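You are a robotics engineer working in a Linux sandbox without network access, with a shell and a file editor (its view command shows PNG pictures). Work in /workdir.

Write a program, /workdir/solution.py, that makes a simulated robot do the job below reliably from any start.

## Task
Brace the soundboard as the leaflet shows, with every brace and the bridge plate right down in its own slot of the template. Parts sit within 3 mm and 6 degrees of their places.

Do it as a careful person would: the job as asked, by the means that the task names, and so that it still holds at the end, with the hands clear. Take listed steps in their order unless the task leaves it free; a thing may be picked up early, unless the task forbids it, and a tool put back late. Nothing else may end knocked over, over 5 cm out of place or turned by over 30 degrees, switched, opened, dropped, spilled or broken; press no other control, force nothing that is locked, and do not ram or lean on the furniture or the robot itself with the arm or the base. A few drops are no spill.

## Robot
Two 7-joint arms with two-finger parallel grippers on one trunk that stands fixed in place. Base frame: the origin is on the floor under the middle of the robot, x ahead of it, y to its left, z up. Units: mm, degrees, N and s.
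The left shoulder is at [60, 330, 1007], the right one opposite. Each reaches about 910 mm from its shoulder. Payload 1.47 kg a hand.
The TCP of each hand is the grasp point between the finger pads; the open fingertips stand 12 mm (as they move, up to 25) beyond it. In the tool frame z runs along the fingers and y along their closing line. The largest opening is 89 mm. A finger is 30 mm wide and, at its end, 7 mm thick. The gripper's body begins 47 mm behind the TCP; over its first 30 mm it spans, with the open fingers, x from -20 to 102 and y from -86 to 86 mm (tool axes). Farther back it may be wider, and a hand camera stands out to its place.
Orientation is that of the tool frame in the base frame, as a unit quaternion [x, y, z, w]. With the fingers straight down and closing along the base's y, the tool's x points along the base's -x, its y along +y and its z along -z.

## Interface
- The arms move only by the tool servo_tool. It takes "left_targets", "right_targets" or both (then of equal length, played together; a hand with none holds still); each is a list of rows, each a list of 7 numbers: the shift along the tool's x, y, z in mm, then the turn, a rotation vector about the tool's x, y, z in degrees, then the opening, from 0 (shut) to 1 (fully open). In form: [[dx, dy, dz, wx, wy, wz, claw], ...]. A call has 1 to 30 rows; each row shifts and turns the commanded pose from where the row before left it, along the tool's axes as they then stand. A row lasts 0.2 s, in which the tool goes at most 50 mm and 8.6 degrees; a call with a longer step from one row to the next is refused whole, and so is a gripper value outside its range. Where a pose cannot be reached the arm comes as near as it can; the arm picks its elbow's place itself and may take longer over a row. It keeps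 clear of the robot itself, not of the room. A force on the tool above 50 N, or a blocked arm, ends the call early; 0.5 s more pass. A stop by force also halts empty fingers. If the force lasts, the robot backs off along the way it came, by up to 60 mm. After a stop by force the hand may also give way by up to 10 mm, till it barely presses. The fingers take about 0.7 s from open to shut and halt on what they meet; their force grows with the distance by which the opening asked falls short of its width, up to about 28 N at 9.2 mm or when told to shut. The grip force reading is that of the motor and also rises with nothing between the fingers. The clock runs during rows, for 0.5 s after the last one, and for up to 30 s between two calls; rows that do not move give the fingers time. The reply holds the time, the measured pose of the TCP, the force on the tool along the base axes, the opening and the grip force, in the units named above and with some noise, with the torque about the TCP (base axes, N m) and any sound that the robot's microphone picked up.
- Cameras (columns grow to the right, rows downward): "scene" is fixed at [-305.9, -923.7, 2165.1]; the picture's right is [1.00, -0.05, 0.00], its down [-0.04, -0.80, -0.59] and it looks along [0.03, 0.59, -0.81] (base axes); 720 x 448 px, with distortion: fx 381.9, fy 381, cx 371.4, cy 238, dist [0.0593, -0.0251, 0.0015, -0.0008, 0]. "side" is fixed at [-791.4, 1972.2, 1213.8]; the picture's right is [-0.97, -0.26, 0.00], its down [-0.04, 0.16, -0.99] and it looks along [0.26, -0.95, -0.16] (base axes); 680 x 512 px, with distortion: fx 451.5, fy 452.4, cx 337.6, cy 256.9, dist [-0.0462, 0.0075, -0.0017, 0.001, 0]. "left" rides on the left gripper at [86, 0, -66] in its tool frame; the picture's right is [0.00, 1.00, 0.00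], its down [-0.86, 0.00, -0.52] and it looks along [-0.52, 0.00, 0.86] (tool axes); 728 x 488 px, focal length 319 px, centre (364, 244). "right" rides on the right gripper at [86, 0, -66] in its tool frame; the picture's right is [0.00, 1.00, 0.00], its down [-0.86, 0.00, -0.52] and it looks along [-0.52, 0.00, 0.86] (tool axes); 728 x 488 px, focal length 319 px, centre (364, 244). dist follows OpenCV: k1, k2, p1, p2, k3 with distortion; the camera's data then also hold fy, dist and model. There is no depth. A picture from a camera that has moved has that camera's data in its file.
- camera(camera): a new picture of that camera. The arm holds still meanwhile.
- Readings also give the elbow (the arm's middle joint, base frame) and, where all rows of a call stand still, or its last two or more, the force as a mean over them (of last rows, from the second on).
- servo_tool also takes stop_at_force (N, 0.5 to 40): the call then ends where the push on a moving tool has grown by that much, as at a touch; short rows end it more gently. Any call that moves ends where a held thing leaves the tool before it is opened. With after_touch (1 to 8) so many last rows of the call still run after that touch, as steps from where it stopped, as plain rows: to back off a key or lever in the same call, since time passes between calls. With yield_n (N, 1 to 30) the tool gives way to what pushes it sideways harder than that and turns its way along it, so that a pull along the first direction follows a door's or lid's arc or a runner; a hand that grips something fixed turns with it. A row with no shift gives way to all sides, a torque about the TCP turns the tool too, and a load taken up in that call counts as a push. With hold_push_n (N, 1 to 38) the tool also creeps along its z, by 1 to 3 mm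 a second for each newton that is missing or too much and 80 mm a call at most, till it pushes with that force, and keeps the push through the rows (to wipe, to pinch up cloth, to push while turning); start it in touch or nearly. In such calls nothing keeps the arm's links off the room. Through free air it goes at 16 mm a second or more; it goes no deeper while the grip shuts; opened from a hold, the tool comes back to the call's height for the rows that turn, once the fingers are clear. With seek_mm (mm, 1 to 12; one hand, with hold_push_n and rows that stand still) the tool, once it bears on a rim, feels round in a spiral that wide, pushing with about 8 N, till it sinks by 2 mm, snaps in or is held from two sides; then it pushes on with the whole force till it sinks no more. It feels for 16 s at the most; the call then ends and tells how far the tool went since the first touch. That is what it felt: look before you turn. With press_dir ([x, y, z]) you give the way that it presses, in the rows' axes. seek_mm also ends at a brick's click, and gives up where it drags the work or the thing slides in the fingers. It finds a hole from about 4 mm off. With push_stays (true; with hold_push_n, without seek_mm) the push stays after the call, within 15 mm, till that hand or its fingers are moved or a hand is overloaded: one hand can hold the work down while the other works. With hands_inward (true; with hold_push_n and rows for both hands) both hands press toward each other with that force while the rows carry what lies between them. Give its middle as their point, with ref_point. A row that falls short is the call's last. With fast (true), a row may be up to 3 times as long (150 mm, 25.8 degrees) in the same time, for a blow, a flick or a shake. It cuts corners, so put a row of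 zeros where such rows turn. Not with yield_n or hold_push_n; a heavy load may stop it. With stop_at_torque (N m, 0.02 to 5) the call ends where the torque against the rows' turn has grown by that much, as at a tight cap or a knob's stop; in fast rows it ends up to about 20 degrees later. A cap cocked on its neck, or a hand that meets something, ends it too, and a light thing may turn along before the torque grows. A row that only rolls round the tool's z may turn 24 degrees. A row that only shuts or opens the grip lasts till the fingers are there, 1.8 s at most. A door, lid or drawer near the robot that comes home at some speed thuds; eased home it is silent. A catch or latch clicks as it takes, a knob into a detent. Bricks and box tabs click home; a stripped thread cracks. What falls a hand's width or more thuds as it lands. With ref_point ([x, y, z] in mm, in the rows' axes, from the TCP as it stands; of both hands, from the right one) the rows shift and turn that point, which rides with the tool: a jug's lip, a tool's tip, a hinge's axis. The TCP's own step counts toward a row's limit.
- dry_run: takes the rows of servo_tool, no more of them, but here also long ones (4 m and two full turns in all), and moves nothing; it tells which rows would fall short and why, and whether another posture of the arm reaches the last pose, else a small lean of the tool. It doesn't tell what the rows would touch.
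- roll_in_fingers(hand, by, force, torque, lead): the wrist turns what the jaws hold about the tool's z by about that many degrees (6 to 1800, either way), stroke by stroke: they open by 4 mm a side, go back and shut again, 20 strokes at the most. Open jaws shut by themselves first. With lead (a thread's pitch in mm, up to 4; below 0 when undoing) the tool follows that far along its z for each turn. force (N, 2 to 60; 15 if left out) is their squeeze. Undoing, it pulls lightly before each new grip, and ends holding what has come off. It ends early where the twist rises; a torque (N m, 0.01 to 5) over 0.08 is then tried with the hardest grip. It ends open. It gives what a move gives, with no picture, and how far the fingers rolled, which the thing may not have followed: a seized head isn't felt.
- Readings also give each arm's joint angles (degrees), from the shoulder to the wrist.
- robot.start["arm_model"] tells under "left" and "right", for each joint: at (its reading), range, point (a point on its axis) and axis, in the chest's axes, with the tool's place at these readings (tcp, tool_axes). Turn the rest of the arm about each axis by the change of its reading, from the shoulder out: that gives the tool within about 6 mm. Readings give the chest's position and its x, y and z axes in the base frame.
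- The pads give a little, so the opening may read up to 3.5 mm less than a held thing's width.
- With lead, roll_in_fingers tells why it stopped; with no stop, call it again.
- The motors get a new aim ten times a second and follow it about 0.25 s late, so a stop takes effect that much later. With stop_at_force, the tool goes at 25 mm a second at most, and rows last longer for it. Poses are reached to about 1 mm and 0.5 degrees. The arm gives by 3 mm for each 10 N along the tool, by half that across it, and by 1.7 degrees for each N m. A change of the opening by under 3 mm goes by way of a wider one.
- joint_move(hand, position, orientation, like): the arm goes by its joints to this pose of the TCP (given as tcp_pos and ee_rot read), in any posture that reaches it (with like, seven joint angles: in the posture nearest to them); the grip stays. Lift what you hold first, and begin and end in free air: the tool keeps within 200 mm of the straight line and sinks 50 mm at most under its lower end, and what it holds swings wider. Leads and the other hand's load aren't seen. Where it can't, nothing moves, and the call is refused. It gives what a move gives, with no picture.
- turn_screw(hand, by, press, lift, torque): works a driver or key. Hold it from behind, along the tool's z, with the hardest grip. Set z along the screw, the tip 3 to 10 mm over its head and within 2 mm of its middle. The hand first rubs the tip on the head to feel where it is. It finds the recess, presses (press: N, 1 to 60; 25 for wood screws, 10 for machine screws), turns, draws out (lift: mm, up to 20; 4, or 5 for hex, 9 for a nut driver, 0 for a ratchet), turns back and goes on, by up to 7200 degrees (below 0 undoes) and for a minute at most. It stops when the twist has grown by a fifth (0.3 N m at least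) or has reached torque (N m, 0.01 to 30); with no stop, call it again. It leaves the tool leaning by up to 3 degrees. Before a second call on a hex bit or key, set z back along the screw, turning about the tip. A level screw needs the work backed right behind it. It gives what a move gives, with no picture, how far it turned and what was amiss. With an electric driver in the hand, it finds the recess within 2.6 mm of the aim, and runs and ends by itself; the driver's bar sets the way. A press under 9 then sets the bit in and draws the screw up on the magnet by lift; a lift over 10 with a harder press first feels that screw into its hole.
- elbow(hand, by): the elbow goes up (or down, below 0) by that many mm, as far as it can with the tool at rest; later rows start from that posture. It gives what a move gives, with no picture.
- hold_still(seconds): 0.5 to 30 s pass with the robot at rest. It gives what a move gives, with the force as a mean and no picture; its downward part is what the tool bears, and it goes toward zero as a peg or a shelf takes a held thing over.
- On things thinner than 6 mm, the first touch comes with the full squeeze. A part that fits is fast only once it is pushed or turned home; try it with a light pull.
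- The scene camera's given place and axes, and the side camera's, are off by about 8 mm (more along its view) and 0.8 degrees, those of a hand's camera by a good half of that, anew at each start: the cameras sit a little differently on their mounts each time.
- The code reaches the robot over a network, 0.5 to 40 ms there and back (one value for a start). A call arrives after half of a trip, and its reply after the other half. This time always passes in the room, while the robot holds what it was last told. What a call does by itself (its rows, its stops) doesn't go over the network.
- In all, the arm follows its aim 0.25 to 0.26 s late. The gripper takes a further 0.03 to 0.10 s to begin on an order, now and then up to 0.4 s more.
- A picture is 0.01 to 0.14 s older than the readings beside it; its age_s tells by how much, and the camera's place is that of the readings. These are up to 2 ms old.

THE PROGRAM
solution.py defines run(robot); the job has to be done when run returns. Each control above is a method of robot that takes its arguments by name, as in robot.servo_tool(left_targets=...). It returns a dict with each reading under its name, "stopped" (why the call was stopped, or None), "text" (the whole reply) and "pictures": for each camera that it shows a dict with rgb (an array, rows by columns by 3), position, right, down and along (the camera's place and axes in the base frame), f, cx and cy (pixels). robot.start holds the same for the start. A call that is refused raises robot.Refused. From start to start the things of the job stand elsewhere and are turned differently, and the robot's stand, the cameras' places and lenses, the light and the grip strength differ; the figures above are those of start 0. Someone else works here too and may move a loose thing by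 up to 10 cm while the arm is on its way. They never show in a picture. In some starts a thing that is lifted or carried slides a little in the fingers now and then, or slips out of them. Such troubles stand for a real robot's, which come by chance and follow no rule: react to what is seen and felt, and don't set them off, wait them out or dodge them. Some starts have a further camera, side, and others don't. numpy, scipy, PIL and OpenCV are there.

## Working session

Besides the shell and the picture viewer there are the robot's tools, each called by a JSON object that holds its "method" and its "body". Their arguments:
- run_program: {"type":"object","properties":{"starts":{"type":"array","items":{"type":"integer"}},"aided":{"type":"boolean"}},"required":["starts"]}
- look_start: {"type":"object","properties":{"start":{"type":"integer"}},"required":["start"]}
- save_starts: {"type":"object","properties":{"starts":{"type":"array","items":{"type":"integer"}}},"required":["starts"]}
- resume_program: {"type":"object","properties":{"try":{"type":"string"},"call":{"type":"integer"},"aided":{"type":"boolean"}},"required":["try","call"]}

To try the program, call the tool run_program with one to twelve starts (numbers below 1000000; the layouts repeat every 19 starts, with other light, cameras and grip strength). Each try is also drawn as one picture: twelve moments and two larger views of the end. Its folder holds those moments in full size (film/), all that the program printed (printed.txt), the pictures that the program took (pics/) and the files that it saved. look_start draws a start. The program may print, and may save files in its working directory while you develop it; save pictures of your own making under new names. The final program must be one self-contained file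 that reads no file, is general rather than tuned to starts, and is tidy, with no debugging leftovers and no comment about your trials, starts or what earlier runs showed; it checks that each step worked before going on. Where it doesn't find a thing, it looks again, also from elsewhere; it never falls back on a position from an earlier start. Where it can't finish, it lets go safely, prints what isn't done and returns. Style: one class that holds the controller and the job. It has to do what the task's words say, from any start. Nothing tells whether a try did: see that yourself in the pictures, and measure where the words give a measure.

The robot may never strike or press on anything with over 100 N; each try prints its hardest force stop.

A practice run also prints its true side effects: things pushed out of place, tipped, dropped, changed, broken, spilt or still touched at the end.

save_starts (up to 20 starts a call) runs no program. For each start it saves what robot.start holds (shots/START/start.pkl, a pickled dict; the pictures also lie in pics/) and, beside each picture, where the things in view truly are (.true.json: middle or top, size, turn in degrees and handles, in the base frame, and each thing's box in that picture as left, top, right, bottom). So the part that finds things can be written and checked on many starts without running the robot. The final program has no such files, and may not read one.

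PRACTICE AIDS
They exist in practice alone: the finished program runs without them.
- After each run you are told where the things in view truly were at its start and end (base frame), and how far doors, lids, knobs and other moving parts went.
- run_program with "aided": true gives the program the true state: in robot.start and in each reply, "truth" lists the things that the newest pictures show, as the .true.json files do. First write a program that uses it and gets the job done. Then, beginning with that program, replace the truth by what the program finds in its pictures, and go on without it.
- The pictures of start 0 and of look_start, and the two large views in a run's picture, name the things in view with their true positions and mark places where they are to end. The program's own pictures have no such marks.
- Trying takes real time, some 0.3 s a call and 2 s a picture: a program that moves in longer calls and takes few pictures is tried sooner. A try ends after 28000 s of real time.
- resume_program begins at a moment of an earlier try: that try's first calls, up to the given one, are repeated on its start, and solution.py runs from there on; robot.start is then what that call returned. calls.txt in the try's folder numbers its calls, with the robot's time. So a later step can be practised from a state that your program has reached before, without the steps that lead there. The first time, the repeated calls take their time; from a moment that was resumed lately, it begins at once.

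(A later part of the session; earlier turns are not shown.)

```bash
cd /workdir && sed -n 330,760p core.py
```

```text
    return [places[(labels == label) & (mask > 0)] for label in range(1, count)]


def bars(points):
    """Splits points of a plan into straight bars and yields each one's pose, length and width."""
    turns = np.radians(np.arange(0, 180))
    while len(points) > 120:
        across = points @ np.array([-np.sin(turns), np.cos(turns)])
        low = across.min(0)
        counts = [np.convolve(np.bincount(column.astype(int), minlength=9), np.ones(9), "valid")
                  for column in (across - low).T]
        best = int(np.argmax([c.max() for c in counts]))
        member = np.abs(across[:, best] - low[best] - counts[best].argmax() - 4.5) < 6
        for _ in range(3):
            centre = points[member].mean(0)
            axes = np.linalg.svd(points[member] - centre, full_matrices=False)[2]
            u, v = ((points - centre) @ axes.T).T
            inside = np.sort(u[np.abs(v) < 4])
            run, bridged = (max(np.split(inside, np.flatnonzero(np.diff(inside) > gap) + 1), key=len)
                            for gap in (3, NOTCH_WIDTH + 5))
            if abs(np.ptp(bridged) - SIZES[BRIDGING][0]) < 10:
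                run = bridged
            member = (np.abs(v) < 11) & (u >= run[0] - 2) & (u <= run[-1] + 2)
        length = run[-1] - run[0] + 1
        yield centre + axes[0] * (run[0] + run[-1]) / 2, bearing(axes[0]), length, member.sum() / length
        points = points[~member]


def best_matches(plan, kind, count):
    """The places where a plan, with 2 mm to the pixel, looks most like a part: column, row and yaw."""
    yaws = np.arange(0, 360, 6) if kind == PLATE else np.arange(0, 180, 2)
    scores = []
    for yaw in yaws:
        pattern = np.zeros((SIZES[kind][0] // 4 * 2 + 31,) * 2, np.float32)
        for shift, margin, value in ((0, 13, -0.3), (-14, 2, -1.5), (14, 2, -1.5), (0, 5, 0), (0, 0, 1)):
            draw_outline(pattern, kind, pose(yaw=yaw) @ pose((shift, 0, 0)), margin, value)
        scores.append(cv2.filter2D(plan, -1, pattern / pattern.clip(0).sum(), borderType=cv2.BORDER_CONSTANT))
    score, turn = np.max(scores, 0), np.argmax(scores, 0)
    for _ in range(count):
        _, best, _, (u, v) = cv2.minMaxLoc(score)
        if best > 0.15:
            dbg("match", best, u, v, yaws[turn[v, u]])  # dbg
            yield u, v, yaws[turn[v, u]]
        cv2.circle(score, (u, v), 6 + SIZES[kind][0] // 12, 0, -1)


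class Bracer:
    """Finds the template and the parts with the hand cameras and sets each part into its slot."""

    def __init__(self, robot):
        self.robot = robot
        self.readings = dict(robot.start)
        self.opening = {hand: FULL_OPENING for hand in HANDS}
        self.mount = {hand: CAMERA_MOUNT.copy() for hand in HANDS}
        self.shoulder = {hand: np.add(robot.start["chest position"], robot.start["arm_model"][hand]["point"][0])
                         for hand in HANDS}
        self.template = {hand: np.eye(4) for hand in HANDS}
        self.aim = {hand: self.measured(hand) for hand in HANDS}
        self.parked = set()
        self.loose = []
        self.placed = []
        self.failed = []

    # ---- Moving ----

    def measured(self, hand):
        """The tool's pose in the base frame."""
        matrix = np.eye(4)
        matrix[:3, :3] = Rotation.from_quat(self.readings[hand + "_ee_rot"]).as_matrix()
        matrix[:3, 3] = self.readings[hand + "_tcp_pos"]
        return matrix

    def tool(self, hand):
        return inv(self.template[hand]) @ self.measured(hand)

    def azimuth(self, hand, target):
        return bearing(target[:3, 3] - self.shoulder[hand])

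    def strain(self, hand, tool):
        """How far the arm stretches and the wrist rolls for a pose of the tool."""
        target = self.template[hand] @ tool
        wrist = target[:3, 3] - WRIST_TO_TCP * target[:3, 2] - self.shoulder[hand]
        axial = wrist @ target[:3, 2]
        stretch = np.hypot(axial, np.sqrt(wrist @ wrist - axial ** 2) - WRIST_OFFSET)
        return stretch, abs(wrap(heading_of(target) - self.azimuth(hand, target)))

    def rows(self, hand, targets, step, turn, level):
        """Rows that take the tool through the targets without passing the wrist's end stop.

        With level, the tool swings about the vertical, as a held part needs; else about its own axis.
        """
        here = self.aim[hand]
        facing = self.azimuth(hand, here) + HANDS[hand] * self.readings[hand + "_joint angles"][6]
        heading = facing + wrap(heading_of(here) - facing)
        rows = []
        for target in targets:
            start, target = here, self.template[hand] @ target
            azimuth = self.azimuth(hand, target)
            swing = wrap(heading_of(target) - heading)
            if abs(heading + swing - azimuth) > 190:
                swing -= 360 * np.sign(heading + swing - azimuth)
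            lean = untwist(inv(start) @ pose(yaw=-swing) @ target if level else target @ pose(yaw=swing) @ inv(start))[3:]
            shift = target[:3, 3] - start[:3, 3]
            count = int(np.ceil(max(norm(shift) / step, (abs(swing) + norm(lean)) / turn, 1)))
            for share in np.arange(1, count + 1) / count:
                leaning = twist(np.r_[0, 0, 0, share * lean])
                there = pose(yaw=share * swing) @ start @ leaning if level else leaning @ start @ pose(yaw=-share * swing)
                there[:3, 3] = start[:3, 3] + share * shift
                rows.append([*map(float, untwist(inv(here) @ there)), self.opening[hand] / FULL_OPENING])
                here = there
            heading += swing
        return rows

    def servo(self, hand, rows, **options):
        """Plays rows and keeps track of the commanded pose; tells whether they ran to their end."""
        for first in range(0, len(rows), 30):
            batch = rows[first:first + 30]
            self.readings.update(self.robot.servo_tool(**{hand + "_targets": batch}, **options))
            path = list(itertools.accumulate([twist(row[:6]) for row in batch], np.matmul, initial=self.aim[hand]))
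            actual, stopped = self.measured(hand), self.readings["stopped"]
            if stopped:
                row = re.search(r"row (\d+).*on the row's line", stopped)
                path.append(actual)
                if row:
                    start, step = path[int(row[1]) - 1], np.array(batch[int(row[1]) - 1][:6])
                    share = untwist(inv(start) @ actual)[:3] @ step[:3] / max(step[:3] @ step[:3], 0.01)
                    path[-1] = start @ twist(np.r_[share * step[:3], np.clip(share, 0, 1) * step[3:]])
            error = untwist(inv(path[-1]) @ actual)
            astray = "out of reach" in self.readings["text"] or norm(error[:3]) > 7 or norm(error[3:]) > 3
            if astray: dbg("ASTRAY", error, [l for l in self.readings["text"].split("\n") if "reach" in l], self.readings[hand + "_joint angles"])  # dbg
            self.aim[hand] = actual if astray else path[-1] @ twist(error * (0 if stopped else 0.35))
            if stopped or astray:
                return False
        return True

    def move(self, hand, *targets, opening=None, step=40.0, turn=8.0, **options):
        """Takes the tool through the targets; tells whether it got to the last one."""
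        if opening is not None:
            self.opening[hand] = opening
        self.parked.discard(hand)
        through = self.servo(hand, self.rows(hand, targets, step, turn, self.opening[hand] == 0), **options)
        error = untwist(inv(targets[-1]) @ self.tool(hand))  # dbg
        dbg("move", hand, P(self.tool(hand)), "err", error, "F", self.readings[hand + "_force"], "w", self.readings[hand + "_gripper_width"], "q7", self.readings[hand + "_joint angles"][6], "t", self.readings["time_s"], (self.readings["stopped"] or "")[:60])  # dbg
        return through

    def settle_arm(self, hand, target):
        """Takes the tool up and, by the joints, over a pose, into a posture with the elbow up."""
        if self.tool(hand)[2, 3] < SWING_HEIGHT - 5:
            self.move(hand, at_least(self.tool(hand), SWING_HEIGHT), step=25)
        goal = self.template[hand] @ at_least(target, SWING_HEIGHT)
        azimuth = self.azimuth(hand, goal)
        like = [-HANDS[hand] * azimuth, 25, -10, 90, 5, 65, HANDS[hand] * wrap(heading_of(goal) - azimuth)]
        try:
            self.readings.update(self.robot.joint_move(
                hand=hand, position=goal[:3, 3].tolist(), like=[float(angle) for angle in like],
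                orientation=Rotation.from_matrix(goal[:3, :3]).as_quat().tolist()))
        except self.robot.Refused:
            dbg("REFUSED", traceback.format_exc()[-200:])  # dbg
            return
        dbg("joint move", hand, untwist(inv(goal) @ self.measured(hand)), self.readings[hand + "_joint angles"], self.readings["time_s"], self.readings["stopped"])  # dbg
        self.aim[hand] = self.measured(hand)

    def set_fingers(self, hand, opening):
        self.opening[hand] = opening
        self.readings.update(self.robot.servo_tool(**{hand + "_targets": [[0, 0, 0, 0, 0, 0, opening / FULL_OPENING]] * 2}))

    def reachable(self, hand, *targets):
        """Tells whether the arm, from its present posture, can carry a part through the targets."""
        text = self.robot.dry_run(**{hand + "_targets": self.rows(hand, targets, 60, 25, True)[:30]})["text"]
        if "fall short" in text: dbg("dry", text)  # dbg
        return "fall short" not in text

    def park(self, hand):
        """Takes an arm up and aside, out of the other one's way."""
        if hand not in self.parked:
            aside = tool_pose(self.shoulder[hand] + (430, 280 * HANDS[hand], 10), 0)
            self.travel(hand, inv(self.template[hand]) @ aside)
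            self.parked.add(hand)

    def use(self, hand):
        for other in HANDS:
            if other != hand:
                self.park(other)

    def travel(self, hand, target, opening=FULL_OPENING):
        """Takes the empty hand to a pose, clear above everything that lies on the bench."""
        for attempt in range(2):
            if attempt or abs(self.readings[hand + "_joint angles"][2]) > 50:
                self.settle_arm(hand, target)
            stops = [at_least(end, 75) for end in (self.tool(hand), target) if end[2, 3] < 70]
            if self.move(hand, *stops, target, opening=opening):
                return True
        return False

    # ---- Seeing ----

    def view_of(self, hand, picture):
        """Prepares a picture of a hand camera: its pose, what the gripper hides, and its signals."""
        rgb = cv2.GaussianBlur(picture["rgb"].astype(np.float32), (0, 0), 0.6) + 1
        red, green, blue = cv2.split(rgb)
        white = np.percentile(rgb.max(2), 97)
        ratio = red / blue
        purple = cv2.GaussianBlur((red + blue - 2 * green) / rgb.mean(2), (0, 0), 0.8)
        mat = (ratio < 0.78) & (blue > 0.3 * white)
        bench, tint = (np.median(ratio[mat]), np.median(purple[mat])) if mat.sum() > 3000 else (0.6, 0.05)
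        view = Record(hand=hand, rgb=rgb, f=picture["f"], centre=np.array([picture["cx"], picture["cy"]], float),
                      measured=self.measured(hand), camera=self.tool(hand) @ self.mount[hand],
                      pale=rgb.min(2) / white, warm=(red - bench * blue) / white * 1.5,
                      wood=ratio / bench - 1, purple=purple - tint, tone=cv2.GaussianBlur(blue / green, (0, 0), 0.8))
        clear = np.zeros(red.shape, np.uint8)
        clear[5:450, 5:-5] = 1
        gap = self.readings[hand + "_gripper_width"]
        tip, half = fingertip(gap), gap / 2
        for side in (-1, 1):
            for sections in ([(half, tip), (half + 8, tip), (half + 15, tip - 18), (half + 16, tip - 45), (half, tip - 45)],
                             [(half + 22, tip - 38), (half - 1, tip - 38), (8, -50), (62, -50)]):
                corners = [(x, side * y, z) for y, z in sections for x in (-16, 16)]
                pixels = project(view, apply(inv(self.mount[hand]), corners))
                cv2.fillConvexPoly(clear, cv2.convexHull(pixels.astype(np.int32)), 0)
        view.clear = cv2.erode(clear, np.ones((9, 9))).astype(np.float32)
        return view

    def picture(self, hand):
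        self.readings.update(self.robot.hold_still(seconds=0.5))
        self.readings.update(self.robot.camera(camera=hand))
        return dbg_picture(self.view_of(hand, self.readings["pictures"][hand]))  # dbg
        return self.view_of(hand, self.readings["pictures"][hand])

    def viewpoint(self, hand, spot, heading, distance, tilt=0, aside=0):
        """A tool pose that shows the spot in the clear part of the picture, leaning as far as reach demands."""
        tool = tool_pose((0, 0, 0), heading, tilt)
        tool[:3, 3] = spot - tool[:3, :3] @ apply(self.mount[hand], (aside, -0.22 * distance, distance))
        outward = bearing(spot - apply(inv(self.template[hand]), self.shoulder[hand]))
        for lean in range(0, 55, 5):
            leaning = pose(spot, outward, -lean) @ inv(pose(spot, outward)) @ tool
            lowest = apply(leaning, [(x, y, 25) for x in (-15, 15) for y in (-50, 50)])[:, 2].min()
            leaning = raised(leaning, max(0, 40 - lowest))
            if self.strain(hand, leaning)[0] < MAX_STRETCH - 10:
                break
        return leaning

    def look(self, hand, spot, heading, distance, tilt=0, aside=0):
        self.use(hand)
        self.travel(hand, self.viewpoint(hand, np.asarray(spot, float), heading, distance, tilt, aside))
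        return self.picture(hand)

    def match_template(self, view):
        """The best match of the slot pattern in a picture, as a score and a pose in the base frame."""
        xs, ys = np.arange(100, 1150, 2.0), np.arange(-700, 700, 2.0)
        to_camera = inv(view.measured @ self.mount[view.hand])
        best = (0, None)
        for height in self.shoulder[view.hand][2] - np.arange(200, 320, 15):
            local = apply(to_camera, grid(xs, ys, height))
            plan = sample(view.pale, project(view, local), 0.4)
            plan -= cv2.GaussianBlur(plan, (0, 0), 5)
            for yaw in range(-21, 22, 3):
                pattern = np.zeros((241, 201), np.float32)
                for kind, x, y, turn in SLOTS:
                    draw_outline(pattern, kind, pose(yaw=yaw) @ pose((x, y, 0), turn), 0, 1)
                pattern -= cv2.GaussianBlur(pattern, (0, 0), 5)
                _, score, _, (u, v) = cv2.minMaxLoc(cv2.matchTemplate(plan, pattern, cv2.TM_CCORR_NORMED))
                if score > best[0]:
                    best = (score, pose((xs[u + 100], ys[v + 120], height), yaw))
        return best

    def find_template(self):
        """Finds the template in the first pictures, or else from other places."""
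        def views():
            for hand in HANDS:
                yield self.view_of(hand, self.robot.start["pictures"][hand])
            for hand, across in itertools.product(HANDS, (250, 450)):
                self.use(hand)
                self.move(hand, tool_pose(self.shoulder[hand] + (400, -across * HANDS[hand], 40), 0, 45))
                yield self.picture(hand)

        for view in views():
            score, guess = self.match_template(view)
            if guess is not None:
                fit = fit_edges([(slot_edges, "pale")], guess, [view], (15, 15, 15, 1, 1, 3), (8, 4, 2, 1.5))
                dbg("template", view.hand, score, P(guess), P(fit.pose), fit.support, fit.count)  # dbg
                if fit.support > 0.6 and fit.count > 200:
                    self.template = {hand: pose(fit.pose[:3, 3], bearing(fit.pose[:2, 0])) for hand in HANDS}
                    return
        raise RuntimeError("the template was not found")

    def calibrate(self, hand):
        """Works out how a camera sits on its hand, and where the template lies for that arm."""
        side, first, shots = HANDS[hand], self.template[hand], []

        def residuals(values):
            mount, template = CAMERA_MOUNT @ twist(values[:6]), first @ twist(values[6:])
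            errors = [(project(view, apply(inv(view.measured @ mount) @ template, points)) - pixels).ravel()
                      for view, points, pixels in shots]
            return np.concatenate(errors + [values / (6, 6, 6, 0.6, 0.6, 0.6, 15, 15, 15, 0.1, 0.1, 2)])

        for x, y, heading, distance, tilt in ((-20, 20, -90 * side, 290, 0), (-30, 50 * side, -90 * side, 170, -12),
                                              (-20, 30 * side, 0, 220, 30), (-50, 50 * side, 0, 170, 0),
                                              (-30, 50 * side, 90 * side, 170, 0), (-20, 20, 90 * side, 250, 25)):
            view = self.look(hand, (x, y, 0), heading, distance, tilt)
            fit = fit_edges([(slot_edges, "pale")], np.eye(4), [view], (10, 10, 10, 1, 1, 1), (16, 8, 4, 2, 1))
            dbg("calib view", view.n, untwist(fit.pose), fit.support, fit.count)  # dbg
            if fit.support > 0.6 and fit.count > 120:
                to_camera = inv(view.camera) @ fit.pose
                points = trace(view, view.pale, to_camera, slot_edges(inv(to_camera)[:3, 3], None), 1).points[::8]
                shots.append((view, points, project(view, apply(to_camera, points))))
                result = least_squares(residuals, np.zeros(12), loss="soft_l1")
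                self.mount[hand], self.template[hand] = CAMERA_MOUNT @ twist(result.x[:6]), first @ twist(result.x[6:])
                dbg("calib", hand, result.x, "rms", np.sqrt(np.mean(result.fun[:-12] ** 2)), P(self.template[hand]))  # dbg
        if len(shots) < 4:
            raise RuntimeError(f"the {hand} camera could not be calibrated")

    @staticmethod
    def plan_map(views, signal, xs, ys, heights):
        """What each view shows at each place of a plan, at each of the heights; masked where it is hidden."""
        layers = []
        for view, height in itertools.product(views, heights):
            local = apply(inv(view.camera), grid(xs, ys, height))
            pixels = project(view, local)
            hidden = (sample(view.clear, pixels) < 0.99) | (local[..., 2] < 25)
            layers.append(np.ma.array(sample(getattr(view, signal), pixels), mask=hidden))
        return np.ma.stack(layers)

    @staticmethod
    def refine(kind, at, views, reach=3):
        """Fits a loose part to pictures, keeping its height and its slope."""
        vertical = np.abs(at[2, :3]) > 0.7
        return fit_edges(cues_for(kind, at), at, views, np.r_[reach * ~vertical, 3 * vertical], (reach, reach / 2, 1.5, 1))

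    @staticmethod
    def read_notch(at, views, kinds):
        """Tells the two long braces and their ends apart by where the side face is broken; gives kind and pose."""
        scores = {}
        for kind, end in itertools.product(kinds, (1, -1)):
            contrasts, heights = [], (11, 13, 15) if kind == NOTCHED else (1, 3, 5)
            for view in views:
                to_camera = inv(view.camera) @ at
                eye = inv(to_camera)[:3, 3]
                if abs(eye[1]) < 0.2 * eye[2]:
                    continue
                points = [[(end * NOTCH_AT + u + k, np.sign(eye[1]) * 4.5, h) for h in heights for k in (-2, 0, 2)]
                          for u in (-12, 0, 12)]
                pixels = project(view, apply(to_camera, points))
                if sample(view.clear, pixels).min() > 0.99:
                    before, middle, after = sample(view.rgb, pixels)
                    contrasts.append(min(norm(middle - other, axis=1).mean() for other in (before, after)))
            scores[kind, end] = np.mean(contrasts) if contrasts else 0
        dbg("notch", scores)  # dbg
        kind, end = max(scores, key=scores.get)
        return kind, at @ pose(yaw=0 if end > 0 else 180)

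    def list_loose(self, kind, seen, views=()):
        self.loose.append(Record(kind=kind, pose=squared(kind, seen), seen=seen, views=list(views)))

    def survey(self, hand):
        """Looks over the bench on a hand's side of the board and lists the parts there."""
        side = HANDS[hand]
        edge = BOARD_Y[side > 0]
        views = [self.look(hand, (10, edge + side * out, BENCH), heading * side, 320)
                 for out, heading in ((70, 90), (230, 90), (260, -90), (90, -90))]
        self.loose = [part for part in self.loose if side * (part.pose[1, 3] - edge) < 0]
        xs, ys = np.arange(BOARD_X[0] - 80.0, 380), edge + side * np.arange(3.0, 480)
        places = grid(xs, ys, 0)[..., :2]
        level = self.plan_map(views, "wood", xs, ys, (BENCH + 1, BENCH + 7.5))
        mat = np.zeros(places.shape[:2], np.uint8)
        cv2.fillConvexPoly(mat, cv2.convexHull(cv2.findNonZero(opened((level.min(0) < 0.2).filled(False), 25))), 1)
        wood = (level.min(0) > 0.45).filled(False) & (cv2.erode(mat, np.ones((7, 7))) > 0)
        plate = ((self.plan_map(views, "purple", xs, ys, (REST + 3,)).mean(0) > 0.04)
                 & (self.plan_map(views, "wood", xs, ys, (REST + 3,)).min(0) > 0.45)).filled(False)
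        dbg_image("survey", np.dstack([wood * 255, plate * 255, mat * 80]))  # dbg
        for points in blobs(opened(plate, 9) & mat, places):
            if 2200 < len(points) < 4800:
                centre = points.mean(0)
                yaw = bearing(np.linalg.svd(points - centre, full_matrices=False)[2][0])
                guesses = [pose((*centre, REST), yaw + turn) @ pose((0, -2.5, 0)) for turn in (0, 180)]
                fit = max((self.refine(PLATE, guess, views, 6) for guess in guesses), key=lambda f: f.support)
                dbg("plate", len(points), P(fit.pose), fit.support, fit.count)  # dbg
                if fit.support > 0.45:
                    self.list_loose(PLATE, fit.pose, views)
        wood &= cv2.dilate(opened(wood, 23), np.ones((7, 7))) == 0
        for points in blobs(opened(wood, 3), places):
            for centre, yaw, length, width in bars(points):
                kind = min((k for k in SIZES if k != PLATE), key=lambda k: abs(SIZES[k][0] - length))
                if abs(SIZES[kind][0] - length) > 12:
                    dbg("bar?", centre, yaw, length, width)  # dbg
                    continue
                fit = self.refine(kind, pose((*centre, BENCH), yaw), views, 4)
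                if kind in X_BRACES:
                    kind, fit.pose = self.read_notch(fit.pose, views, X_BRACES)
                dbg("bar", kind, centre, yaw, length, width, P(fit.pose), fit.support, fit.count)  # dbg
                if fit.support > 0.65:
                    self.list_loose(kind, fit.pose, views)

    def views_around(self, spot, distance):
        """Four pictures of a spot from four sides."""
        hand = "left" if apply(self.template["left"], spot)[1] > 0 else "right"
        return [self.look(hand, spot, heading, distance, aside=side * 0.3 * distance)
                for heading, side in ((90, 1), (90, -1), (-90, 1), (-90, -1))]

    def matter(self, kind, views, xs, ys, heights):
        """For each height and place of a plan, whether all views show a part's colour there and no known part."""
        for view in views:
            tones = self.plan_map([view], "tone", np.arange(*BOARD_X, 8), np.arange(*BOARD_Y, 8), [0]).compressed()
            ground = np.median(tones) if len(tones) > 200 else 0
            own = view.purple > 0.04 if kind == PLATE else (view.pale > 0.52) & (view.tone > ground + 0.045)
            view.match = (own & (view.wood > 0.45)).astype(np.float32)
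        layers = []
        for height in heights:
            places, votes = grid(xs, ys, height), self.plan_map(views, "match", xs, ys, [height])
            free = ~on_board(places) | (height > (BOARD if kind == PLATE else TEMPLATE))
            free &= (places[..., 0] < LEAFLET_X) | (np.abs(places[..., 1]) > LEAFLET_HALF_WIDTH)
            for part in self.loose + self.placed:
                free &= distance_to(part, places) > 3
            layers.append(votes.min(0).filled(0) * (votes.count(0) > 1) * free)
        return np.float32(layers)

    def candidates(self, kind, views, spot):
        """Fits a part, in each way that it may lie, to the likeliest places around a spot."""
        length = SIZES[kind][0]
        xs, ys = (middle + np.arange(-150 - length / 2, 150 + length / 2, 2) for middle in spot[:2])
        heights = np.arange(BENCH + 3, 44, 2.5)
        matter = self.matter(kind, views, xs, ys, heights)
        dbg_image("search", matter.max(0) * 255)  # dbg
        layer, row, column = np.nonzero(matter > 0.5)
        points = np.c_[xs[column], ys[row], heights[layer]]
        for u, v, yaw in best_matches(cv2.GaussianBlur(matter.max(0), (0, 0), 1), kind, 6):
            along, across, height = apply(inv(pose((xs[u], ys[v], 0), yaw)), points).T
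            member = (np.abs(along) < 0.45 * length) & (np.abs(across) < SIZES[kind][1] / 2 + 4)
            if member.sum() < 20:
                continue
            slope, middle = np.polyfit(along[member], height[member], 1)
            for quarters, up in itertools.product((0,) if kind == PLATE else range(4), (-2, 3)):
```

```bash
cd /workdir && sed -n 760,1160p core.py
```

```text
            for quarters, up in itertools.product((0,) if kind == PLATE else range(4), (-2, 3)):
                frame, _, tall = underside(kind, quarters)
                guess = (pose((xs[u], ys[v], middle + up), yaw, -np.degrees(np.arctan(slope)))
                         @ pose((0, 0, -tall)) @ inv(frame))
                fit = fit_edges(cues_for(kind, guess), guess, views, (5, 5, 5, 8, 4, 4), (6, 3, 1.5, 1))
                axis = apply(fit.pose, [(length * share, 0, SIZES[kind][2] / 2) for share in (0, -0.3, 0.3)])
                floor = BOARD if on_board(axis[0]) else BENCH
                taken = any(np.median(distance_to(part, axis)) < 1.5 for part in self.loose + self.placed)
                dbg("   guess", quarters, P(guess), P(fit.pose), fit.support, fit.count, taken)  # dbg
                if axis[0, 2] - tall / 2 > floor - 3 and not taken:
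                    yield fit

    def search(self, kind, spot):
        """Looks for a part that lies in any way near a spot, and lists it; tells whether it was found."""
        length = SIZES[kind][0]
        views = self.views_around(np.array([spot[0], spot[1], -5]), 230 + length / 4)
        best = max((fit for fit in self.candidates(kind, views, spot)
                    if fit.support > (0.6 if kind == PLATE else 0.8) and fit.count > 1.5 * length),
                   key=lambda fit: fit.support * fit.count, default=None)
        dbg_truth(self, views[0].hand, None, kind)  # dbg
        if best is None:
            dbg("NOT FOUND", kind, spot)  # dbg
            return False
        found = kind
        if kind in X_BRACES:
            unknown = set(X_BRACES) - {part.kind for part in self.loose + self.placed} | {kind}
            found, best.pose = self.read_notch(best.pose, views, unknown)
        dbg("FOUND", found, P(best.pose), "centre", apply(best.pose, (0, 0, SIZES[kind][2] / 2)), best.support, best.count, [v.n for v in views])  # dbg
        self.list_loose(found, best.pose, views)
        return found == kind

    def search_everywhere(self, kind):
        for hand in HANDS:
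            self.survey(hand)
        spots = itertools.product((0, -330, 350, -170, 170, -470, 490), (-80, 80))
        if not (any(part.kind == kind for part in self.loose) or any(self.search(kind, (x, y)) for y, x in spots)):
            raise RuntimeError(f"no {kind} was found")

    @staticmethod
    def seated(kind, slot, views):
        """Tells whether the pictures show a part right down in its slot."""
        flat = kind == PLATE
        fit = fit_edges(cues_for(kind, slot), slot, views, (2, 2, 2, 0, 2, 2))
        ends = apply(inv(slot) @ fit.pose, [(SIZES[kind][0] * share, 0, 0) for share in (-0.5, 0.5)])
        dbg("seated?", kind, [v.n for v in views], untwist(inv(slot) @ fit.pose), "ends", ends[:, 2], fit.support, fit.count)  # dbg
        return (fit.support > (0.65 if flat else 0.8) and fit.count > 30 and abs(ends[:, 0].mean()) < 4
                and np.abs(ends[:, 1]).max() < 2 and -3.5 < ends[:, 2].min() and ends[:, 2].max() < (4.2 if flat else 1.8))

    # ---- Planning ----

    @staticmethod
    def grips(kind, quarters, offsets):
        """The ways to hold a part: the tool's pose in its frame, the width and depth of the hold, and a cost.

        On a brace that stands upright, the fingertips stay just clear of the template once it is seated.
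        """
        frame, across, tall = underside(kind, quarters)
        for heading, offset, tilt in itertools.product((0, 180), offsets, (0, 6, 12, 18, 24, 30, 35, -6, -12, -18)):
            if kind == BRIDGING and quarters == 0 and abs(offset - NOTCH_AT) < 30:
                continue
            lowest = -PLATE_OVERREACH - 0.1 * abs(tilt) if kind == PLATE else 1 if quarters % 2 else TEMPLATE + 1.5
            tips = (0.3 * tilt, 0, lowest + FINGER_HALF_WIDTH * np.sin(np.radians(abs(tilt))))
            tool = frame @ pose((offset, 0, 0), heading) @ tool_pose(tips, 0, tilt) @ pose((0, 0, -fingertip(across)))
            cost = abs(tilt) * (0.4 if tall > 14 else 1) + abs(offset) * (0.3 if kind == BRIDGING else 0.12)
            yield tool, across, tall - lowest, cost

    def clearance(self, tool, opening, skip):
        """The least distance of the fingers from the other parts and from the board."""
        tip, half = fingertip(opening), opening / 2
        points = apply(tool, [(x, side * (half + y), tip - z) for x in (-15, -7, 0, 7, 15) for side in (-1, 1)
                              for y, z in ((0, 0), (FINGER_THICKNESS, 0), (FINGER_THICKNESS, 8), (14, 17))])
        others = [distance_to(part, points) for part in self.loose + self.placed if part is not skip]
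        return np.min(others + [distance_to_board(points)])

    def effort(self, hand, tool):
        """A cost for working at a pose; infinite where the arm can't."""
        stretches, rolls = zip(*(self.strain(hand, raised(tool, up)) for up in (0, 60)))
        if max(stretches) > MAX_STRETCH:
            return np.inf
        failures = sum(other == hand and norm(untwist(inv(tool) @ at)) < 15 for other, at in self.failed)
        return (max(0, max(stretches) - 612) * 0.5 + max(0, MIN_STRETCH - min(stretches)) * 0.3
                + max(0, rolls[0] - 140) * 0.5 + max(0, rolls[0] - 165) * 2 + 30 * failures)

    def transfers(self, part, quarters, goals, hands=tuple(HANDS), offsets=None):
        """The ways for one hand to take a part to one of the goals, the cheapest first."""
        if offsets is None:
            limit = 0 if part.kind == PLATE else min(100, SIZES[part.kind][0] / 2 - 14)
            offsets = np.linspace(-limit, limit, 2 * int(limit // 9) + 1)
        jobs = []
        for (grip, width, depth, cost), hand in itertools.product(self.grips(part.kind, quarters, offsets), hands):
            taking = self.effort(hand, part.pose @ grip)
            for goal in goals if taking < np.inf else ():
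                swing = abs(wrap(heading_of(goal @ grip) - heading_of(part.pose @ grip)))
                total = cost + taking + self.effort(hand, goal @ grip) + 0.01 * swing
                if total < np.inf:
                    jobs.append(Record(part=part, hand=hand, grip=grip, width=width, depth=depth, goal=goal, cost=total))
        jobs = sorted(jobs, key=lambda job: job.cost)[:120]
        for job in jobs:
            release = raised(job.goal, TEMPLATE + PLATE_OVERREACH if part.kind == PLATE else 0)
            for at, gap in ((part.pose, 10), (release, RELEASE_GAP)):
                room = self.clearance(at @ job.grip, job.width + gap, part)
                job.cost += 12 * max(0, 3 - room) + 60 * (room < 0.5)
        return sorted(jobs, key=lambda job: job.cost)

    def handovers(self, part, goals):
        """The ways for one hand to pick up a toppled brace and for the other to take it over a quarter turn on."""
        length, quarters = SIZES[part.kind][0], quarter_turns(part.pose)
        up = 1 if quarters < 3 else -1
        middle = apply(inv(self.template["left"]), (self.shoulder["left"] + self.shoulder["right"]) / 2) + (460, 0, 0)
        place = (min(middle[0], LEAFLET_X - 10 - length / 2), middle[1], HANDOVER_HEIGHT)
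        offsets = np.arange(21, min(length / 2, 70), 12)
        for (giver, taker), yaw, end in itertools.product(itertools.permutations(HANDS), (0, -25, 25), (1, -1)):
            yaw += 0 if up == HANDS[giver] else 180
            held = Record(kind=part.kind, pose=pose(place, yaw, roll=90 * quarters - 45 * up))
            firsts = self.transfers(part, quarters, [held.pose], [giver], end * offsets)
            seconds = self.transfers(held, (quarters - up) % 4, goals, [taker], -end * offsets) if firsts else []
            for first, second in itertools.product(firsts[:8], seconds[:8]):
                axis = [(0, 0, 15), (0, 0, -30)]
                if np.min(end * (apply(first.grip, axis) - apply(second.grip, axis))[:, 0]) > 41:
                    yield first, second

    @staticmethod
    def relay_spots(kind):
        """Flat, free places to lay a part down on its way: the board's margin, or the still empty template."""
        spots = [((-175, -100, BOARD), 90)]
        if kind in X_BRACES:
            spots = [((-40, y, TEMPLATE), 0) for y in (-192, 215)]
        elif SIZES[kind][0] < 100:
            spots += [((-168, -35, BOARD), 90), ((-162, -35, BOARD), 55), ((-162, -35, BOARD), 125)]
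        return [pose(at, yaw + turn) for at, yaw in spots for turn in (0, 180)]

    def plans(self, part, goals):
        """The sequences of jobs that take a part toward the goals; one that is upside down first goes on its side."""
        quarters = quarter_turns(part.pose)
        if quarters == 2:
            goals = [spot @ inv(underside(part.kind, 1)[0]) for spot in self.relay_spots(part.kind)]
        return list(self.handovers(part, goals)) if quarters else [(job,) for job in self.transfers(part, 0, goals)[:1]]

    def choose(self, kind, slot):
        """The jobs that next bring a part of this kind to the slot, or to a relay spot on the way there."""
        goals = [slot] if kind in (*X_BRACES, PLATE) else [slot, slot @ pose(yaw=180)]
        parts = [part for part in self.loose if part.kind == kind]
        parts = [part for part in parts if on_board(part.pose[:3, 3])] or parts
        options = [(sum(job.cost for job in jobs), jobs) for part in parts for jobs in self.plans(part, goals)]
        if min((cost for cost, _ in options), default=np.inf) > 45:
            for spot in self.relay_spots(kind):
                onward = self.transfers(Record(kind=kind, pose=spot), 0, goals)
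                options += [(sum(job.cost for job in jobs) + onward[0].cost + 35, jobs)
                            for part in parts if onward for jobs in self.plans(part, [spot])]
        for job in min(options, key=lambda option: option[0], default=(0, ()))[1]: dbg("plan", kind, job.hand, "cost", job.cost, "from", P(job.part.pose), "to", P(job.goal), "grip", P(job.grip))  # dbg
        return min(options, key=lambda option: option[0], default=(0, None))[1]

    @staticmethod
    def route(job):
        """The tool's way from the part to above its goal; it keeps the part's ends away from the leaflet."""
        part, half = job.part, SIZES[job.part.kind][0] / 2
        gap = untwist(inv(job.goal) @ part.pose)
        if part.kind != PLATE and norm(gap[:2]) < 8 and abs(gap[5]) < 5:
            lifted = at_least(raised(part.pose, 3), TEMPLATE + 3)
            return [at @ job.grip for at in (lifted, at_least(job.goal, lifted[2, 3]))]
        start = at_least(raised(part.pose, 20), CARRY_HEIGHT + abs(part.pose[2, 0]) * half)
        back = pose((min(0, LEAFLET_X - half - abs(job.grip[0, 3]) - start[0, 3]), 0, 0)) @ start
        return [at @ job.grip for at in (start, back, at_least(job.goal, CARRY_HEIGHT))]

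    # ---- Handling ----

    def holds(self, job):
        return -4 < self.readings[job.hand + "_gripper_width"] - job.width < 1.5

    def grasp(self, job, approach, opening):
        """Brings the open fingers over the part and shuts them; tells whether they hold it."""
        hand, target = job.hand, job.part.pose @ job.grip
        self.move(hand, approach, opening=opening, step=8)
        down = False
        for force in (5, 12):
            if not down:
                self.move(hand, target, step=3, stop_at_force=force)
                down = norm(self.tool(hand)[:3, 3] - target[:3, 3]) < job.depth - 1.5
        if down:
            self.set_fingers(hand, 0)
            x, _, z, _, pitch, _ = untwist(inv(target) @ self.tool(hand))
            dbg("gripped", self.readings[hand + "_gripper_width"], self.readings[hand + "_grasp_force"], self.readings[hand + "_force"], "rel", untwist(inv(target) @ self.tool(hand)))  # dbg
            if self.holds(job):
                job.grip = job.grip @ twist((x, 0, z, 0, pitch, 0))
                return True
            self.set_fingers(hand, opening)
        dbg("GRASP FAILED", untwist(inv(target) @ self.tool(hand)), self.readings[hand + "_gripper_width"], self.readings["text"][-300:])  # dbg
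        self.move(hand, approach, step=8)
        return False

    def take(self, job):
        """Checks that the way is in reach and that the part still lies where it was seen, then grips it."""
        hand, part = job.hand, job.part
        self.use(hand)
        hover = raised(part.pose @ job.grip, 60)
        way = [part.pose @ job.grip, *self.route(job), job.goal @ job.grip]
        if not (self.travel(hand, hover) and self.reachable(hand, *way)):
            self.settle_arm(hand, hover)
            if not (self.move(hand, hover) and self.reachable(hand, *way)):
                return False
        view = self.picture(hand)
        fresh = self.refine(part.kind, part.seen, [view])
        dbg("fresh", view.n, untwist(inv(part.seen) @ fresh.pose), fresh.support, fresh.count)  # dbg
        if fresh.support < 0.55 or fresh.count < 12:
            dbg("NOT THERE")  # dbg
            return False
        part.pose = squared(part.kind, self.refine(part.kind, fresh.pose, [view] + part.views).pose)
        return self.grasp(job, raised(part.pose @ job.grip, 24), job.width + 10)

    def carry(self, job):
        """Lifts the part and brings it over its goal, or else back; tells whether it is still held."""
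        hand, way = job.hand, self.route(job)
        self.move(hand, way[0], step=12)
        if self.holds(job) and not self.move(hand, *way[1:], step=22, turn=6) and self.holds(job):
            self.failed.append((hand, job.part.pose @ job.grip))
            self.settle_arm(hand, way[-1])
            if not self.move(hand, way[-1], step=22, turn=6) and self.holds(job):
                job.goal = job.part.pose
                if not self.move(hand, *way[1::-1], step=22, turn=6) and self.holds(job):
                    raise RuntimeError(f"the {hand} arm is stuck")
        return self.holds(job)

    def hand_over(self, first, second):
        """Has the other hand take the part out of the one that holds it."""
        second.part.pose = self.tool(first.hand) @ inv(first.grip)
        target, opening = second.part.pose @ second.grip, second.width + 18
        self.travel(second.hand, target @ pose((0, 0, -80)), opening)
        if not (self.holds(first) and self.grasp(second, target @ pose((0, 0, -25)), opening)):
            self.move(second.hand, target @ pose((0, 0, -80)))
            self.park(second.hand)
            return False
        self.set_fingers(first.hand, first.width + 12)
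        self.move(first.hand, self.tool(first.hand) @ pose((0, 0, -70)), step=15)
        self.park(first.hand)
        return True

    def press(self, job, offset, entry):
        """Lowers the part at an offset from its goal till it bears; gives the height at which it stays."""
        hand, target = job.hand, job.goal @ pose((*offset, 0)) @ job.grip
        height = self.tool(hand)[2, 3] - target[2, 3]
        lift = min(entry, height + 2)
        self.move(hand, raised(self.tool(hand), lift - height), raised(target, lift), raised(target, -3),
                  step=1.2, stop_at_force=8)
        dbg("touch", offset, self.tool(hand)[2, 3] - target[2, 3], untwist(inv(job.goal) @ self.tool(hand) @ inv(job.grip)), self.readings[hand + "_force"], self.readings[hand + "_ft_torque"])  # dbg
        return self.tool(hand)[2, 3] - target[2, 3]

    def set_down(self, job, in_slot):
        """Lowers the part, feels for the way into its slot if it stays high, rubs it home and lets go."""
        hand, kind = job.hand, job.part.kind
        target, feel = job.goal @ job.grip, in_slot and kind != PLATE
        entry = min(22 if kind in (BRIDGING, PLATE) else 11, self.tool(hand)[2, 3] - target[2, 3])
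        self.move(hand, raised(target, entry), step=6, stop_at_force=8)
        best, probes = np.zeros(2), iter(PROBES if feel else ())
        lowest = height = self.press(job, best, entry)
        while height > 1 and self.holds(job) and (probe := next(probes, None)):
            height = self.press(job, best + probe, entry)
            if height < lowest - 1.2:
                best, lowest, probes = best + probe, height, iter(PROBES)
        if height > lowest + 0.5:
            height = self.press(job, best, entry)
        if feel and -0.2 < height < 3:
            self.move(hand, *[job.goal @ pose((best[0] + shift, best[1], height - 2)) @ job.grip
                              for shift in (0, 1.5, -1.5, 0)], step=0.8)
            dbg("wiggle", untwist(inv(job.goal) @ self.tool(hand) @ inv(job.grip)), self.readings[hand + "_force"])  # dbg
        self.set_fingers(hand, job.width + RELEASE_GAP)
        self.move(hand, raised(self.tool(hand), 30), step=8)

    def rub_home(self, job, start):
        """Pushes the plate along and down into its slot with the shut fingers; tells whether it is down."""
        hand = job.hand
        touch = raised(job.grip, job.depth) @ pose((0, 0, fingertip(job.width) - fingertip(0)))
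        self.use(hand)
        self.travel(hand, raised(start @ touch, 45), 0)
        self.move(hand, raised(start @ touch, 6), step=8)
        self.move(hand, raised(start @ touch, -1.5), step=1.2, stop_at_force=10)
        shifts = ((0, 0), (1.5, 0), (0, 1.5), (-1.5, 0), (0, -1.5), (0, 0))
        self.move(hand, *[job.goal @ pose((*shift, -1.5)) @ touch for shift in shifts], step=1.2, turn=1)
        height = self.tool(hand)[2, 3] - (job.goal @ touch)[2, 3]
        dbg("rub", height, self.readings[hand + "_force"], self.readings[hand + "_gripper_width"])  # dbg
        self.move(hand, raised(self.tool(hand), 30), step=8)
        return height < 1.5

    def inspect(self, hand, kind, slot):
        """Looks from two sides whether a part is right down in its slot; one that only lies there is listed loose."""
        along = bearing(slot[:2, 0])
        heading = min((along, along + 180), key=lambda h: abs(wrap(h - heading_of(self.tool(hand)))))
        distance = 130 + 0.3 * SIZES[kind][0]
        views = [self.look(hand, slot[:3, 3], heading, distance, aside=side * 0.3 * distance) for side in (-1, 1)]
        dbg_truth(self, hand, slot[:3, 3])  # dbg
        if self.seated(kind, slot, views):
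            return "seated"
        guess = raised(slot, 3)
        fit = fit_edges(cues_for(kind, guess), guess, views, (3, 3, 3, 0, 2, 3), (5, 3, 1.5, 1))
        dbg("near?", untwist(inv(slot) @ fit.pose), fit.support, fit.count)  # dbg
        if fit.support < (0.7 if kind == PLATE else 0.9) or fit.count < 30 or fit.pose[2, 3] < -2:
            return "missing"
        self.list_loose(kind, fit.pose, views)
        return "loose"

    def let_go(self, hand):
        """Sets down whatever the hand holds, right where it is."""
        if self.opening[hand] == 0 and self.readings[hand + "_gripper_width"] > 3:
            here = self.tool(hand)
            self.move(hand, raised(here, BENCH + 25 - here[2, 3]), step=3, stop_at_force=5)
            self.set_fingers(hand, self.readings[hand + "_gripper_width"] + 10)
            self.move(hand, raised(self.tool(hand), 40), step=8)

    # ---- The job ----

    def attempt(self, jobs, slot):
        """Carries out a plan. Gives the job with which it ended, and the pose in which it left the part."""
        job = jobs[0]
        gap = untwist(inv(slot) @ job.part.pose)
        if job.part.kind == PLATE and norm(gap[:2]) < 8 and gap[2] < 7 and norm(gap[3:]) < 10:
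            job.goal = slot
            return job, slot if self.rub_home(job, job.part.pose) else None
        if not self.take(job):
            self.failed.append((job.hand, job.part.pose @ job.grip))
            return job, None
        held = self.carry(job)
        if held and len(jobs) > 1 and job.goal is not job.part.pose:
            if self.hand_over(*jobs):
                job = jobs[1]
            else:
                self.failed.append((jobs[1].hand, jobs[1].part.pose @ jobs[1].grip))
                job.part.pose, job.goal = job.goal, job.part.pose
            held = self.carry(job)
        if not held:
            dbg("LOST", (self.tool(job.hand) @ inv(job.grip))[:3, 3])  # dbg
            return job, None
        in_slot = norm(job.goal[:3, 3] - slot[:3, 3]) < 1
        self.set_down(job, in_slot)
        if in_slot and job.part.kind == PLATE and not self.rub_home(job, slot):
            return job, None
        return job, job.goal

    def fill(self, kind, slot):
        """Brings a part a step nearer to its slot, and seeks it anew if it isn't where it should be then."""
        jobs = self.choose(kind, slot)
        if jobs is None:
            self.loose = [part for part in self.loose if part.kind != kind]
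            self.search_everywhere(kind)
            return
        self.loose = [part for part in self.loose if part is not jobs[0].part]
        job, left_at = self.attempt(jobs, slot)
        spot = (self.tool(job.hand) @ inv(job.grip))[:3, 3]
        if left_at is not None and norm(left_at[:3, 3] - slot[:3, 3]) > 1:
            self.list_loose(kind, left_at)
            return
        state = "missing" if left_at is None else self.inspect(job.hand, kind, slot)
        if state == "seated":
            self.placed.append(Record(kind=kind, pose=slot, hand=job.hand))
        elif state == "missing" and not self.search(kind, spot):
            self.search_everywhere(kind)

    def review(self):
        """Looks over the whole board and strikes off the parts that are not down in their slots.

        While there are loose parts, one of them may hide a placed part; that one then stays listed.
        """
        views = self.views_around(np.array([0.0, 15, 0]), 270)
        for part in [part for part in self.placed if not self.seated(part.kind, part.pose, views)]:
            state = self.inspect(part.hand, part.kind, part.pose)
            if state != "seated":
                self.placed = [other for other in self.placed if other is not part]
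            if state == "missing" and not self.search(part.kind, part.pose[:3, 3]) and self.loose:
                self.placed.append(part)

    def open_slots(self):
        return [index for index, (_, x, y, _) in enumerate(SLOTS)
                if not any(np.allclose(part.pose[:2, 3], (x, y)) for part in self.placed)]

    def run(self):
        try:
            self.find_template()
            for hand in ("right", "left"):
                self.calibrate(hand)
                self.survey(hand)
            tries = collections.Counter()
            while self.open_slots():
                index = self.open_slots()[0]
                kind, x, y, yaw = SLOTS[index]
                tries[index] += 1
                if tries[index] > MAX_TRIES:
                    raise RuntimeError(f"the {kind} could not be set")
                dbg("=====", kind)  # dbg
                self.fill(kind, pose((x, y, 0), yaw))
                if not self.open_slots() or (index in self.open_slots() and tries[index] % 4 == 0):
                    self.review()
        except (RuntimeError, self.robot.Refused) as trouble:
            print("Stopped:", trouble)
            for hand in HANDS:
                self.let_go(hand)
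        for hand in HANDS:
            self.park(hand)
        missing = [SLOTS[index][0] for index in self.open_slots()]
        print("Not set: " + ", ".join(missing) if missing else "All the parts are down in their slots.")


def run(robot):
    Bracer(robot).run()
```

```bash
cd /workdir && cat lg2.sh harvest.py bench.py build.py stress.py devtail.py; ls cases | wc -l; ls runs
```

```text
#!/bin/bash
grep "DROPPED\|FOUND\|LOST\|FAILED\|NOT THERE\|ASTRAY\|REFUSED\|near?\|dry\|] plan.*\(75\.\|-3\.  \)" "$1/log.txt" | sed 's/\(GRASP FAILED [^]]*\] [0-9.]*\).*/\1/; s/  */ /g' | cut -c1-${2:-150}
"""Replays runs with their own code and stores the state at each search."""
import sys,pickle,importlib.util,io,contextlib,cv2,os,numpy as np
class End(Exception): pass
class Fake:
    class Refused(Exception): pass
    def __init__(s,d,m): s.start,s.calls=pickle.load(open(d+'/rec.pkl','rb')); s.i=0; s.m=m
    def __getattr__(s,name):
        def call(**k):
            if s.i>=len(s.calls): raise End()
            n,k0,r=s.calls[s.i]
            if n!=name:
                if name=='joint_move': raise s.Refused()
                print('DIVERGED',s.i,file=sys.stderr); raise End()
            s.i+=1; s.m._S.calls.append(None)
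            r=dict(r); r['pictures']={h:{**c,'rgb':cv2.imdecode(c['rgb'],1)} for h,c in r['pictures'].items()}
            return r
        return call
for d in sys.argv[1:]:
    spec=importlib.util.spec_from_file_location('m',d+'/solution.py'); m=importlib.util.module_from_spec(spec); spec.loader.exec_module(m)
    m._S.out='v'; m.dbg_image=lambda *a:None
    cases=[]; orig=m.Bracer.search; seen={}
    def search(self,kind,spot,*a,**k):
        i0=self.robot.i; st=dict(kind=kind,spot=np.array(spot),template=dict(self.template),mount=dict(self.mount),
            loose=[(p.kind,p.pose) for p in self.loose],placed=[(p.kind,p.pose) for p in self.placed],run=d)
        r=orig(self,kind,spot,*a,**k)
        st['shots']=[(*self.robot.calls[i][:2],{**self.robot.calls[i-1][2],**self.robot.calls[i][2]}) for i in range(i0,self.robot.i) if self.robot.calls[i][0]=='camera']; st['n']=self.robot.i
        cases.append(st)
        if len(cases)>=int(os.environ.get('MAXC',9)): raise End()
        return r
    m.Bracer.search=search
    with contextlib.redirect_stdout(io.StringIO()):
        try: m.Bracer(Fake(d,m)).run()
        except End: pass
    os.makedirs('cases',exist_ok=True)
    for c in cases: pickle.dump(c,open(f"cases/{d.split('/')[-1]}_{c['n']:03d}.pkl",'wb'))
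    print(d,len(cases))
import sys,glob,pickle,io,contextlib,cv2,numpy as np,time
import dev; from dev import *
dev.dbg_image=lambda *a:None
def load(f):
    c=pickle.load(open(f,'rb')); b=Bracer.__new__(Bracer); b.template,b.mount=c['template'],c['mount']
    b.loose=[Record(kind=k,pose=p) for k,p in c['loose']]; b.placed=[Record(kind=k,pose=p) for k,p in c['placed']]
    views=[];truth={}
    for n,k,r in c['shots']:
        b.readings=r; h=k['camera']; p=r['pictures'][h]; views.append(b.view_of(h,{**p,'rgb':cv2.imdecode(p['rgb'],1)}))
        for t in r.get('truth') or []:
            if t['name']==c['kind']: truth[tuple(t['centre'])]=(apply(inv(b.template[h]),t['centre']),t['tilt'])
    known=[apply(p.pose,(0,0,SIZES[p.kind][2]/2)) for p in b.loose+b.placed if p.kind==c['kind']]
    truth=[t for t in truth.values() if all(norm(t[0]-k)>4 for k in known)]
    return b,c,views,truth
if __name__=='__main__':
  fs=sorted(glob.glob('cases/*.pkl'))
  for f in fs[int(sys.argv[1])::int(sys.argv[2])]:
    b,c,views,truth=load(f); kind=c['kind']; L=SIZES[kind][0]; t0=time.time()
    with contextlib.redirect_stdout(io.StringIO()): fits=list(b.candidates(kind,views,c['spot']))
    for x in fits: x.err=min([norm(apply(x.pose,(0,0,SIZES[kind][2]/2))-t[0]) for t in truth],default=99)
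    key=lambda x:x.support*x.count
    good=max([x for x in fits if x.err<2.6],key=key,default=None); bad=max([x for x in fits if x.err>=2.6 and x.support>0.6],key=key,default=None)
    s=lambda x:'-' if x is None else f'sup {x.support:.2f} n/L {x.count/L:.2f} err {x.err:.1f} roll {P(x.pose)[5]:.0f}'
    print(f[6:-4],kind[:8],'truth',[(np.round(t[0]).astype(int).tolist(),t[1]) for t in truth],'| good',s(good),'| bad',s(bad),f'{time.time()-t0:.0f}s',flush=True)
import sys,re
src=open('core.py').read()
if len(sys.argv)>1 and sys.argv[1]=='final':
    out=''.join(l for l in src.splitlines(True) if not l.rstrip().endswith('# dbg'))
else:
    out=src+open('devtail.py').read()
    open('dev.py','w').write(out)
    for extra in sys.argv[1:]: out+=open(extra).read()
compile(out,'solution.py','exec')
open('solution.py','w').write(out)


# ---------------- development only: drops parts to practise finding them again ----------------
_carry = Bracer.carry
def _dropping_carry(self, job):
    if not hasattr(self, "rng"):
        self.rng = np.random.default_rng(int(abs(self.robot.start["left_tcp_pos"][0] * 10 + self.robot.start["right_tcp_pos"][1] * 1000)))
        self.dropped = set()
    q = quarter_turns(job.part.pose); lying = abs(wrap(roll_of(job.part.pose) - 90 * q)) < 20
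    key = (job.part.kind, len(self.placed), q % 2)
    if key not in self.dropped and lying:
        self.dropped.add(key)
        if self.rng.random() < DROP_CHANCE:
            hand, way = job.hand, self.route(job)
            self.move(hand, way[0], step=12)
            rows = self.rows(hand, way[1:], 22, 6, True)
            cut = int(np.clip(self.rng.uniform(0.1, 1.0) * len(rows), 1, len(rows)))
            roll = 0 if job.part.kind == PLATE else self.rng.choice(ROLLS)
            rows = rows[:cut]
            if q: rows, roll = [], self.rng.choice([-42, 42])
            if roll:
                rows += [[0, 0, 0, roll / 5, 0, 0, 0]] * 5
            rows += [[0, 0, 0, 0, 0, 0, (job.width + 25) / 89]] * 3
            self.opening[hand] = job.width + 25
            self.servo(hand, rows)
            self.move(hand, raised(self.tool(hand), 15))
            self.set_fingers(hand, 0)
            dbg("DROPPED", job.part.kind, "roll", roll, P(self.tool(hand) @ inv(job.grip)))
            return self.holds(job)
    return _carry(self, job)
Bracer.carry = _dropping_carry
DROP_CHANCE, ROLLS = 0.33, [0, 0, 0, 35, -35]


# ---------------- development harness ----------------
import pickle, traceback, time, os
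np.set_printoptions(precision=2, suppress=True, linewidth=200)
_S = Record(calls=[], n=0, imgs=0, out=".", views={})
def _fmt(v):
    if isinstance(v, (float, np.floating)): return f"{v:.2f}"
    if isinstance(v, dict): return "{" + ", ".join(f"{k}: {_fmt(x)}" for k, x in v.items()) + "}"
    return str(v)
_S.log = None
def dbg(*a): print(f"[{len(_S.calls)}]", *map(_fmt, a), file=_S.log, flush=True)
def P(T): return np.r_[T[:3, 3], Rotation.from_matrix(T[:3, :3]).as_euler("ZYX", degrees=True)]
def dbg_picture(view):
    if getattr(_S, "keep", False): _S.views[len(_S.calls)] = view
    view.n = len(_S.calls)
    return view
def dbg_truth(b, hand, near=None, kind=None):
    """True poses in the template's frame."""
    for t in b.readings.get("truth") or []:
        if isinstance(t, dict) and "centre" in t:
            c = apply(inv(b.template[hand]), t["centre"])
            if (near is None or norm(c - near) < 25) and kind in (None, t["name"]): dbg("   truth", t["name"], c, t["yaw"], t.get("tilt"), t.get("foot_top_z"))
def dbg_image(name, im):
    cv2.imwrite(os.path.join(_S.out, f"dbg_{len(_S.calls):03d}_{name}.png"), np.uint8(im))
class _Rec:
    def __init__(s, robot): s._r = robot; s.start = robot.start; s.Refused = robot.Refused
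    def __getattr__(s, name):
        def call(**k):
            r = getattr(s._r, name)(**k)
            q = dict(r); q["pictures"] = {h: {**c, "rgb": cv2.imencode(".png", c["rgb"])[1]} for h, c in r.get("pictures", {}).items()}
            _S.calls.append((name, k, q)); return r
        return call
_run = run
def run(robot):
    t0 = time.process_time(); _S.log = open("log.txt", "w")
    try: _run(_Rec(robot))
    except Exception: traceback.print_exc(); print(traceback.format_exc())
    finally:
        pickle.dump((robot.start, _S.calls), open("rec.pkl", "wb")); print("cpu", time.process_time() - t0, "calls", len(_S.calls))
38
002_start0
003_start0
004_start0
005_start0
006_start0
007_start1
007_start2
007_start3
007_start4
008_start12
008_start13
008_start15
008_start2
008_start5
008_start8
009_start1
009_start10
009_start11
009_start6
009_start7
009_start9
010_start1
010_start11
010_start12
010_start13
010_start14
010_start16
010_start17
010_start9
```

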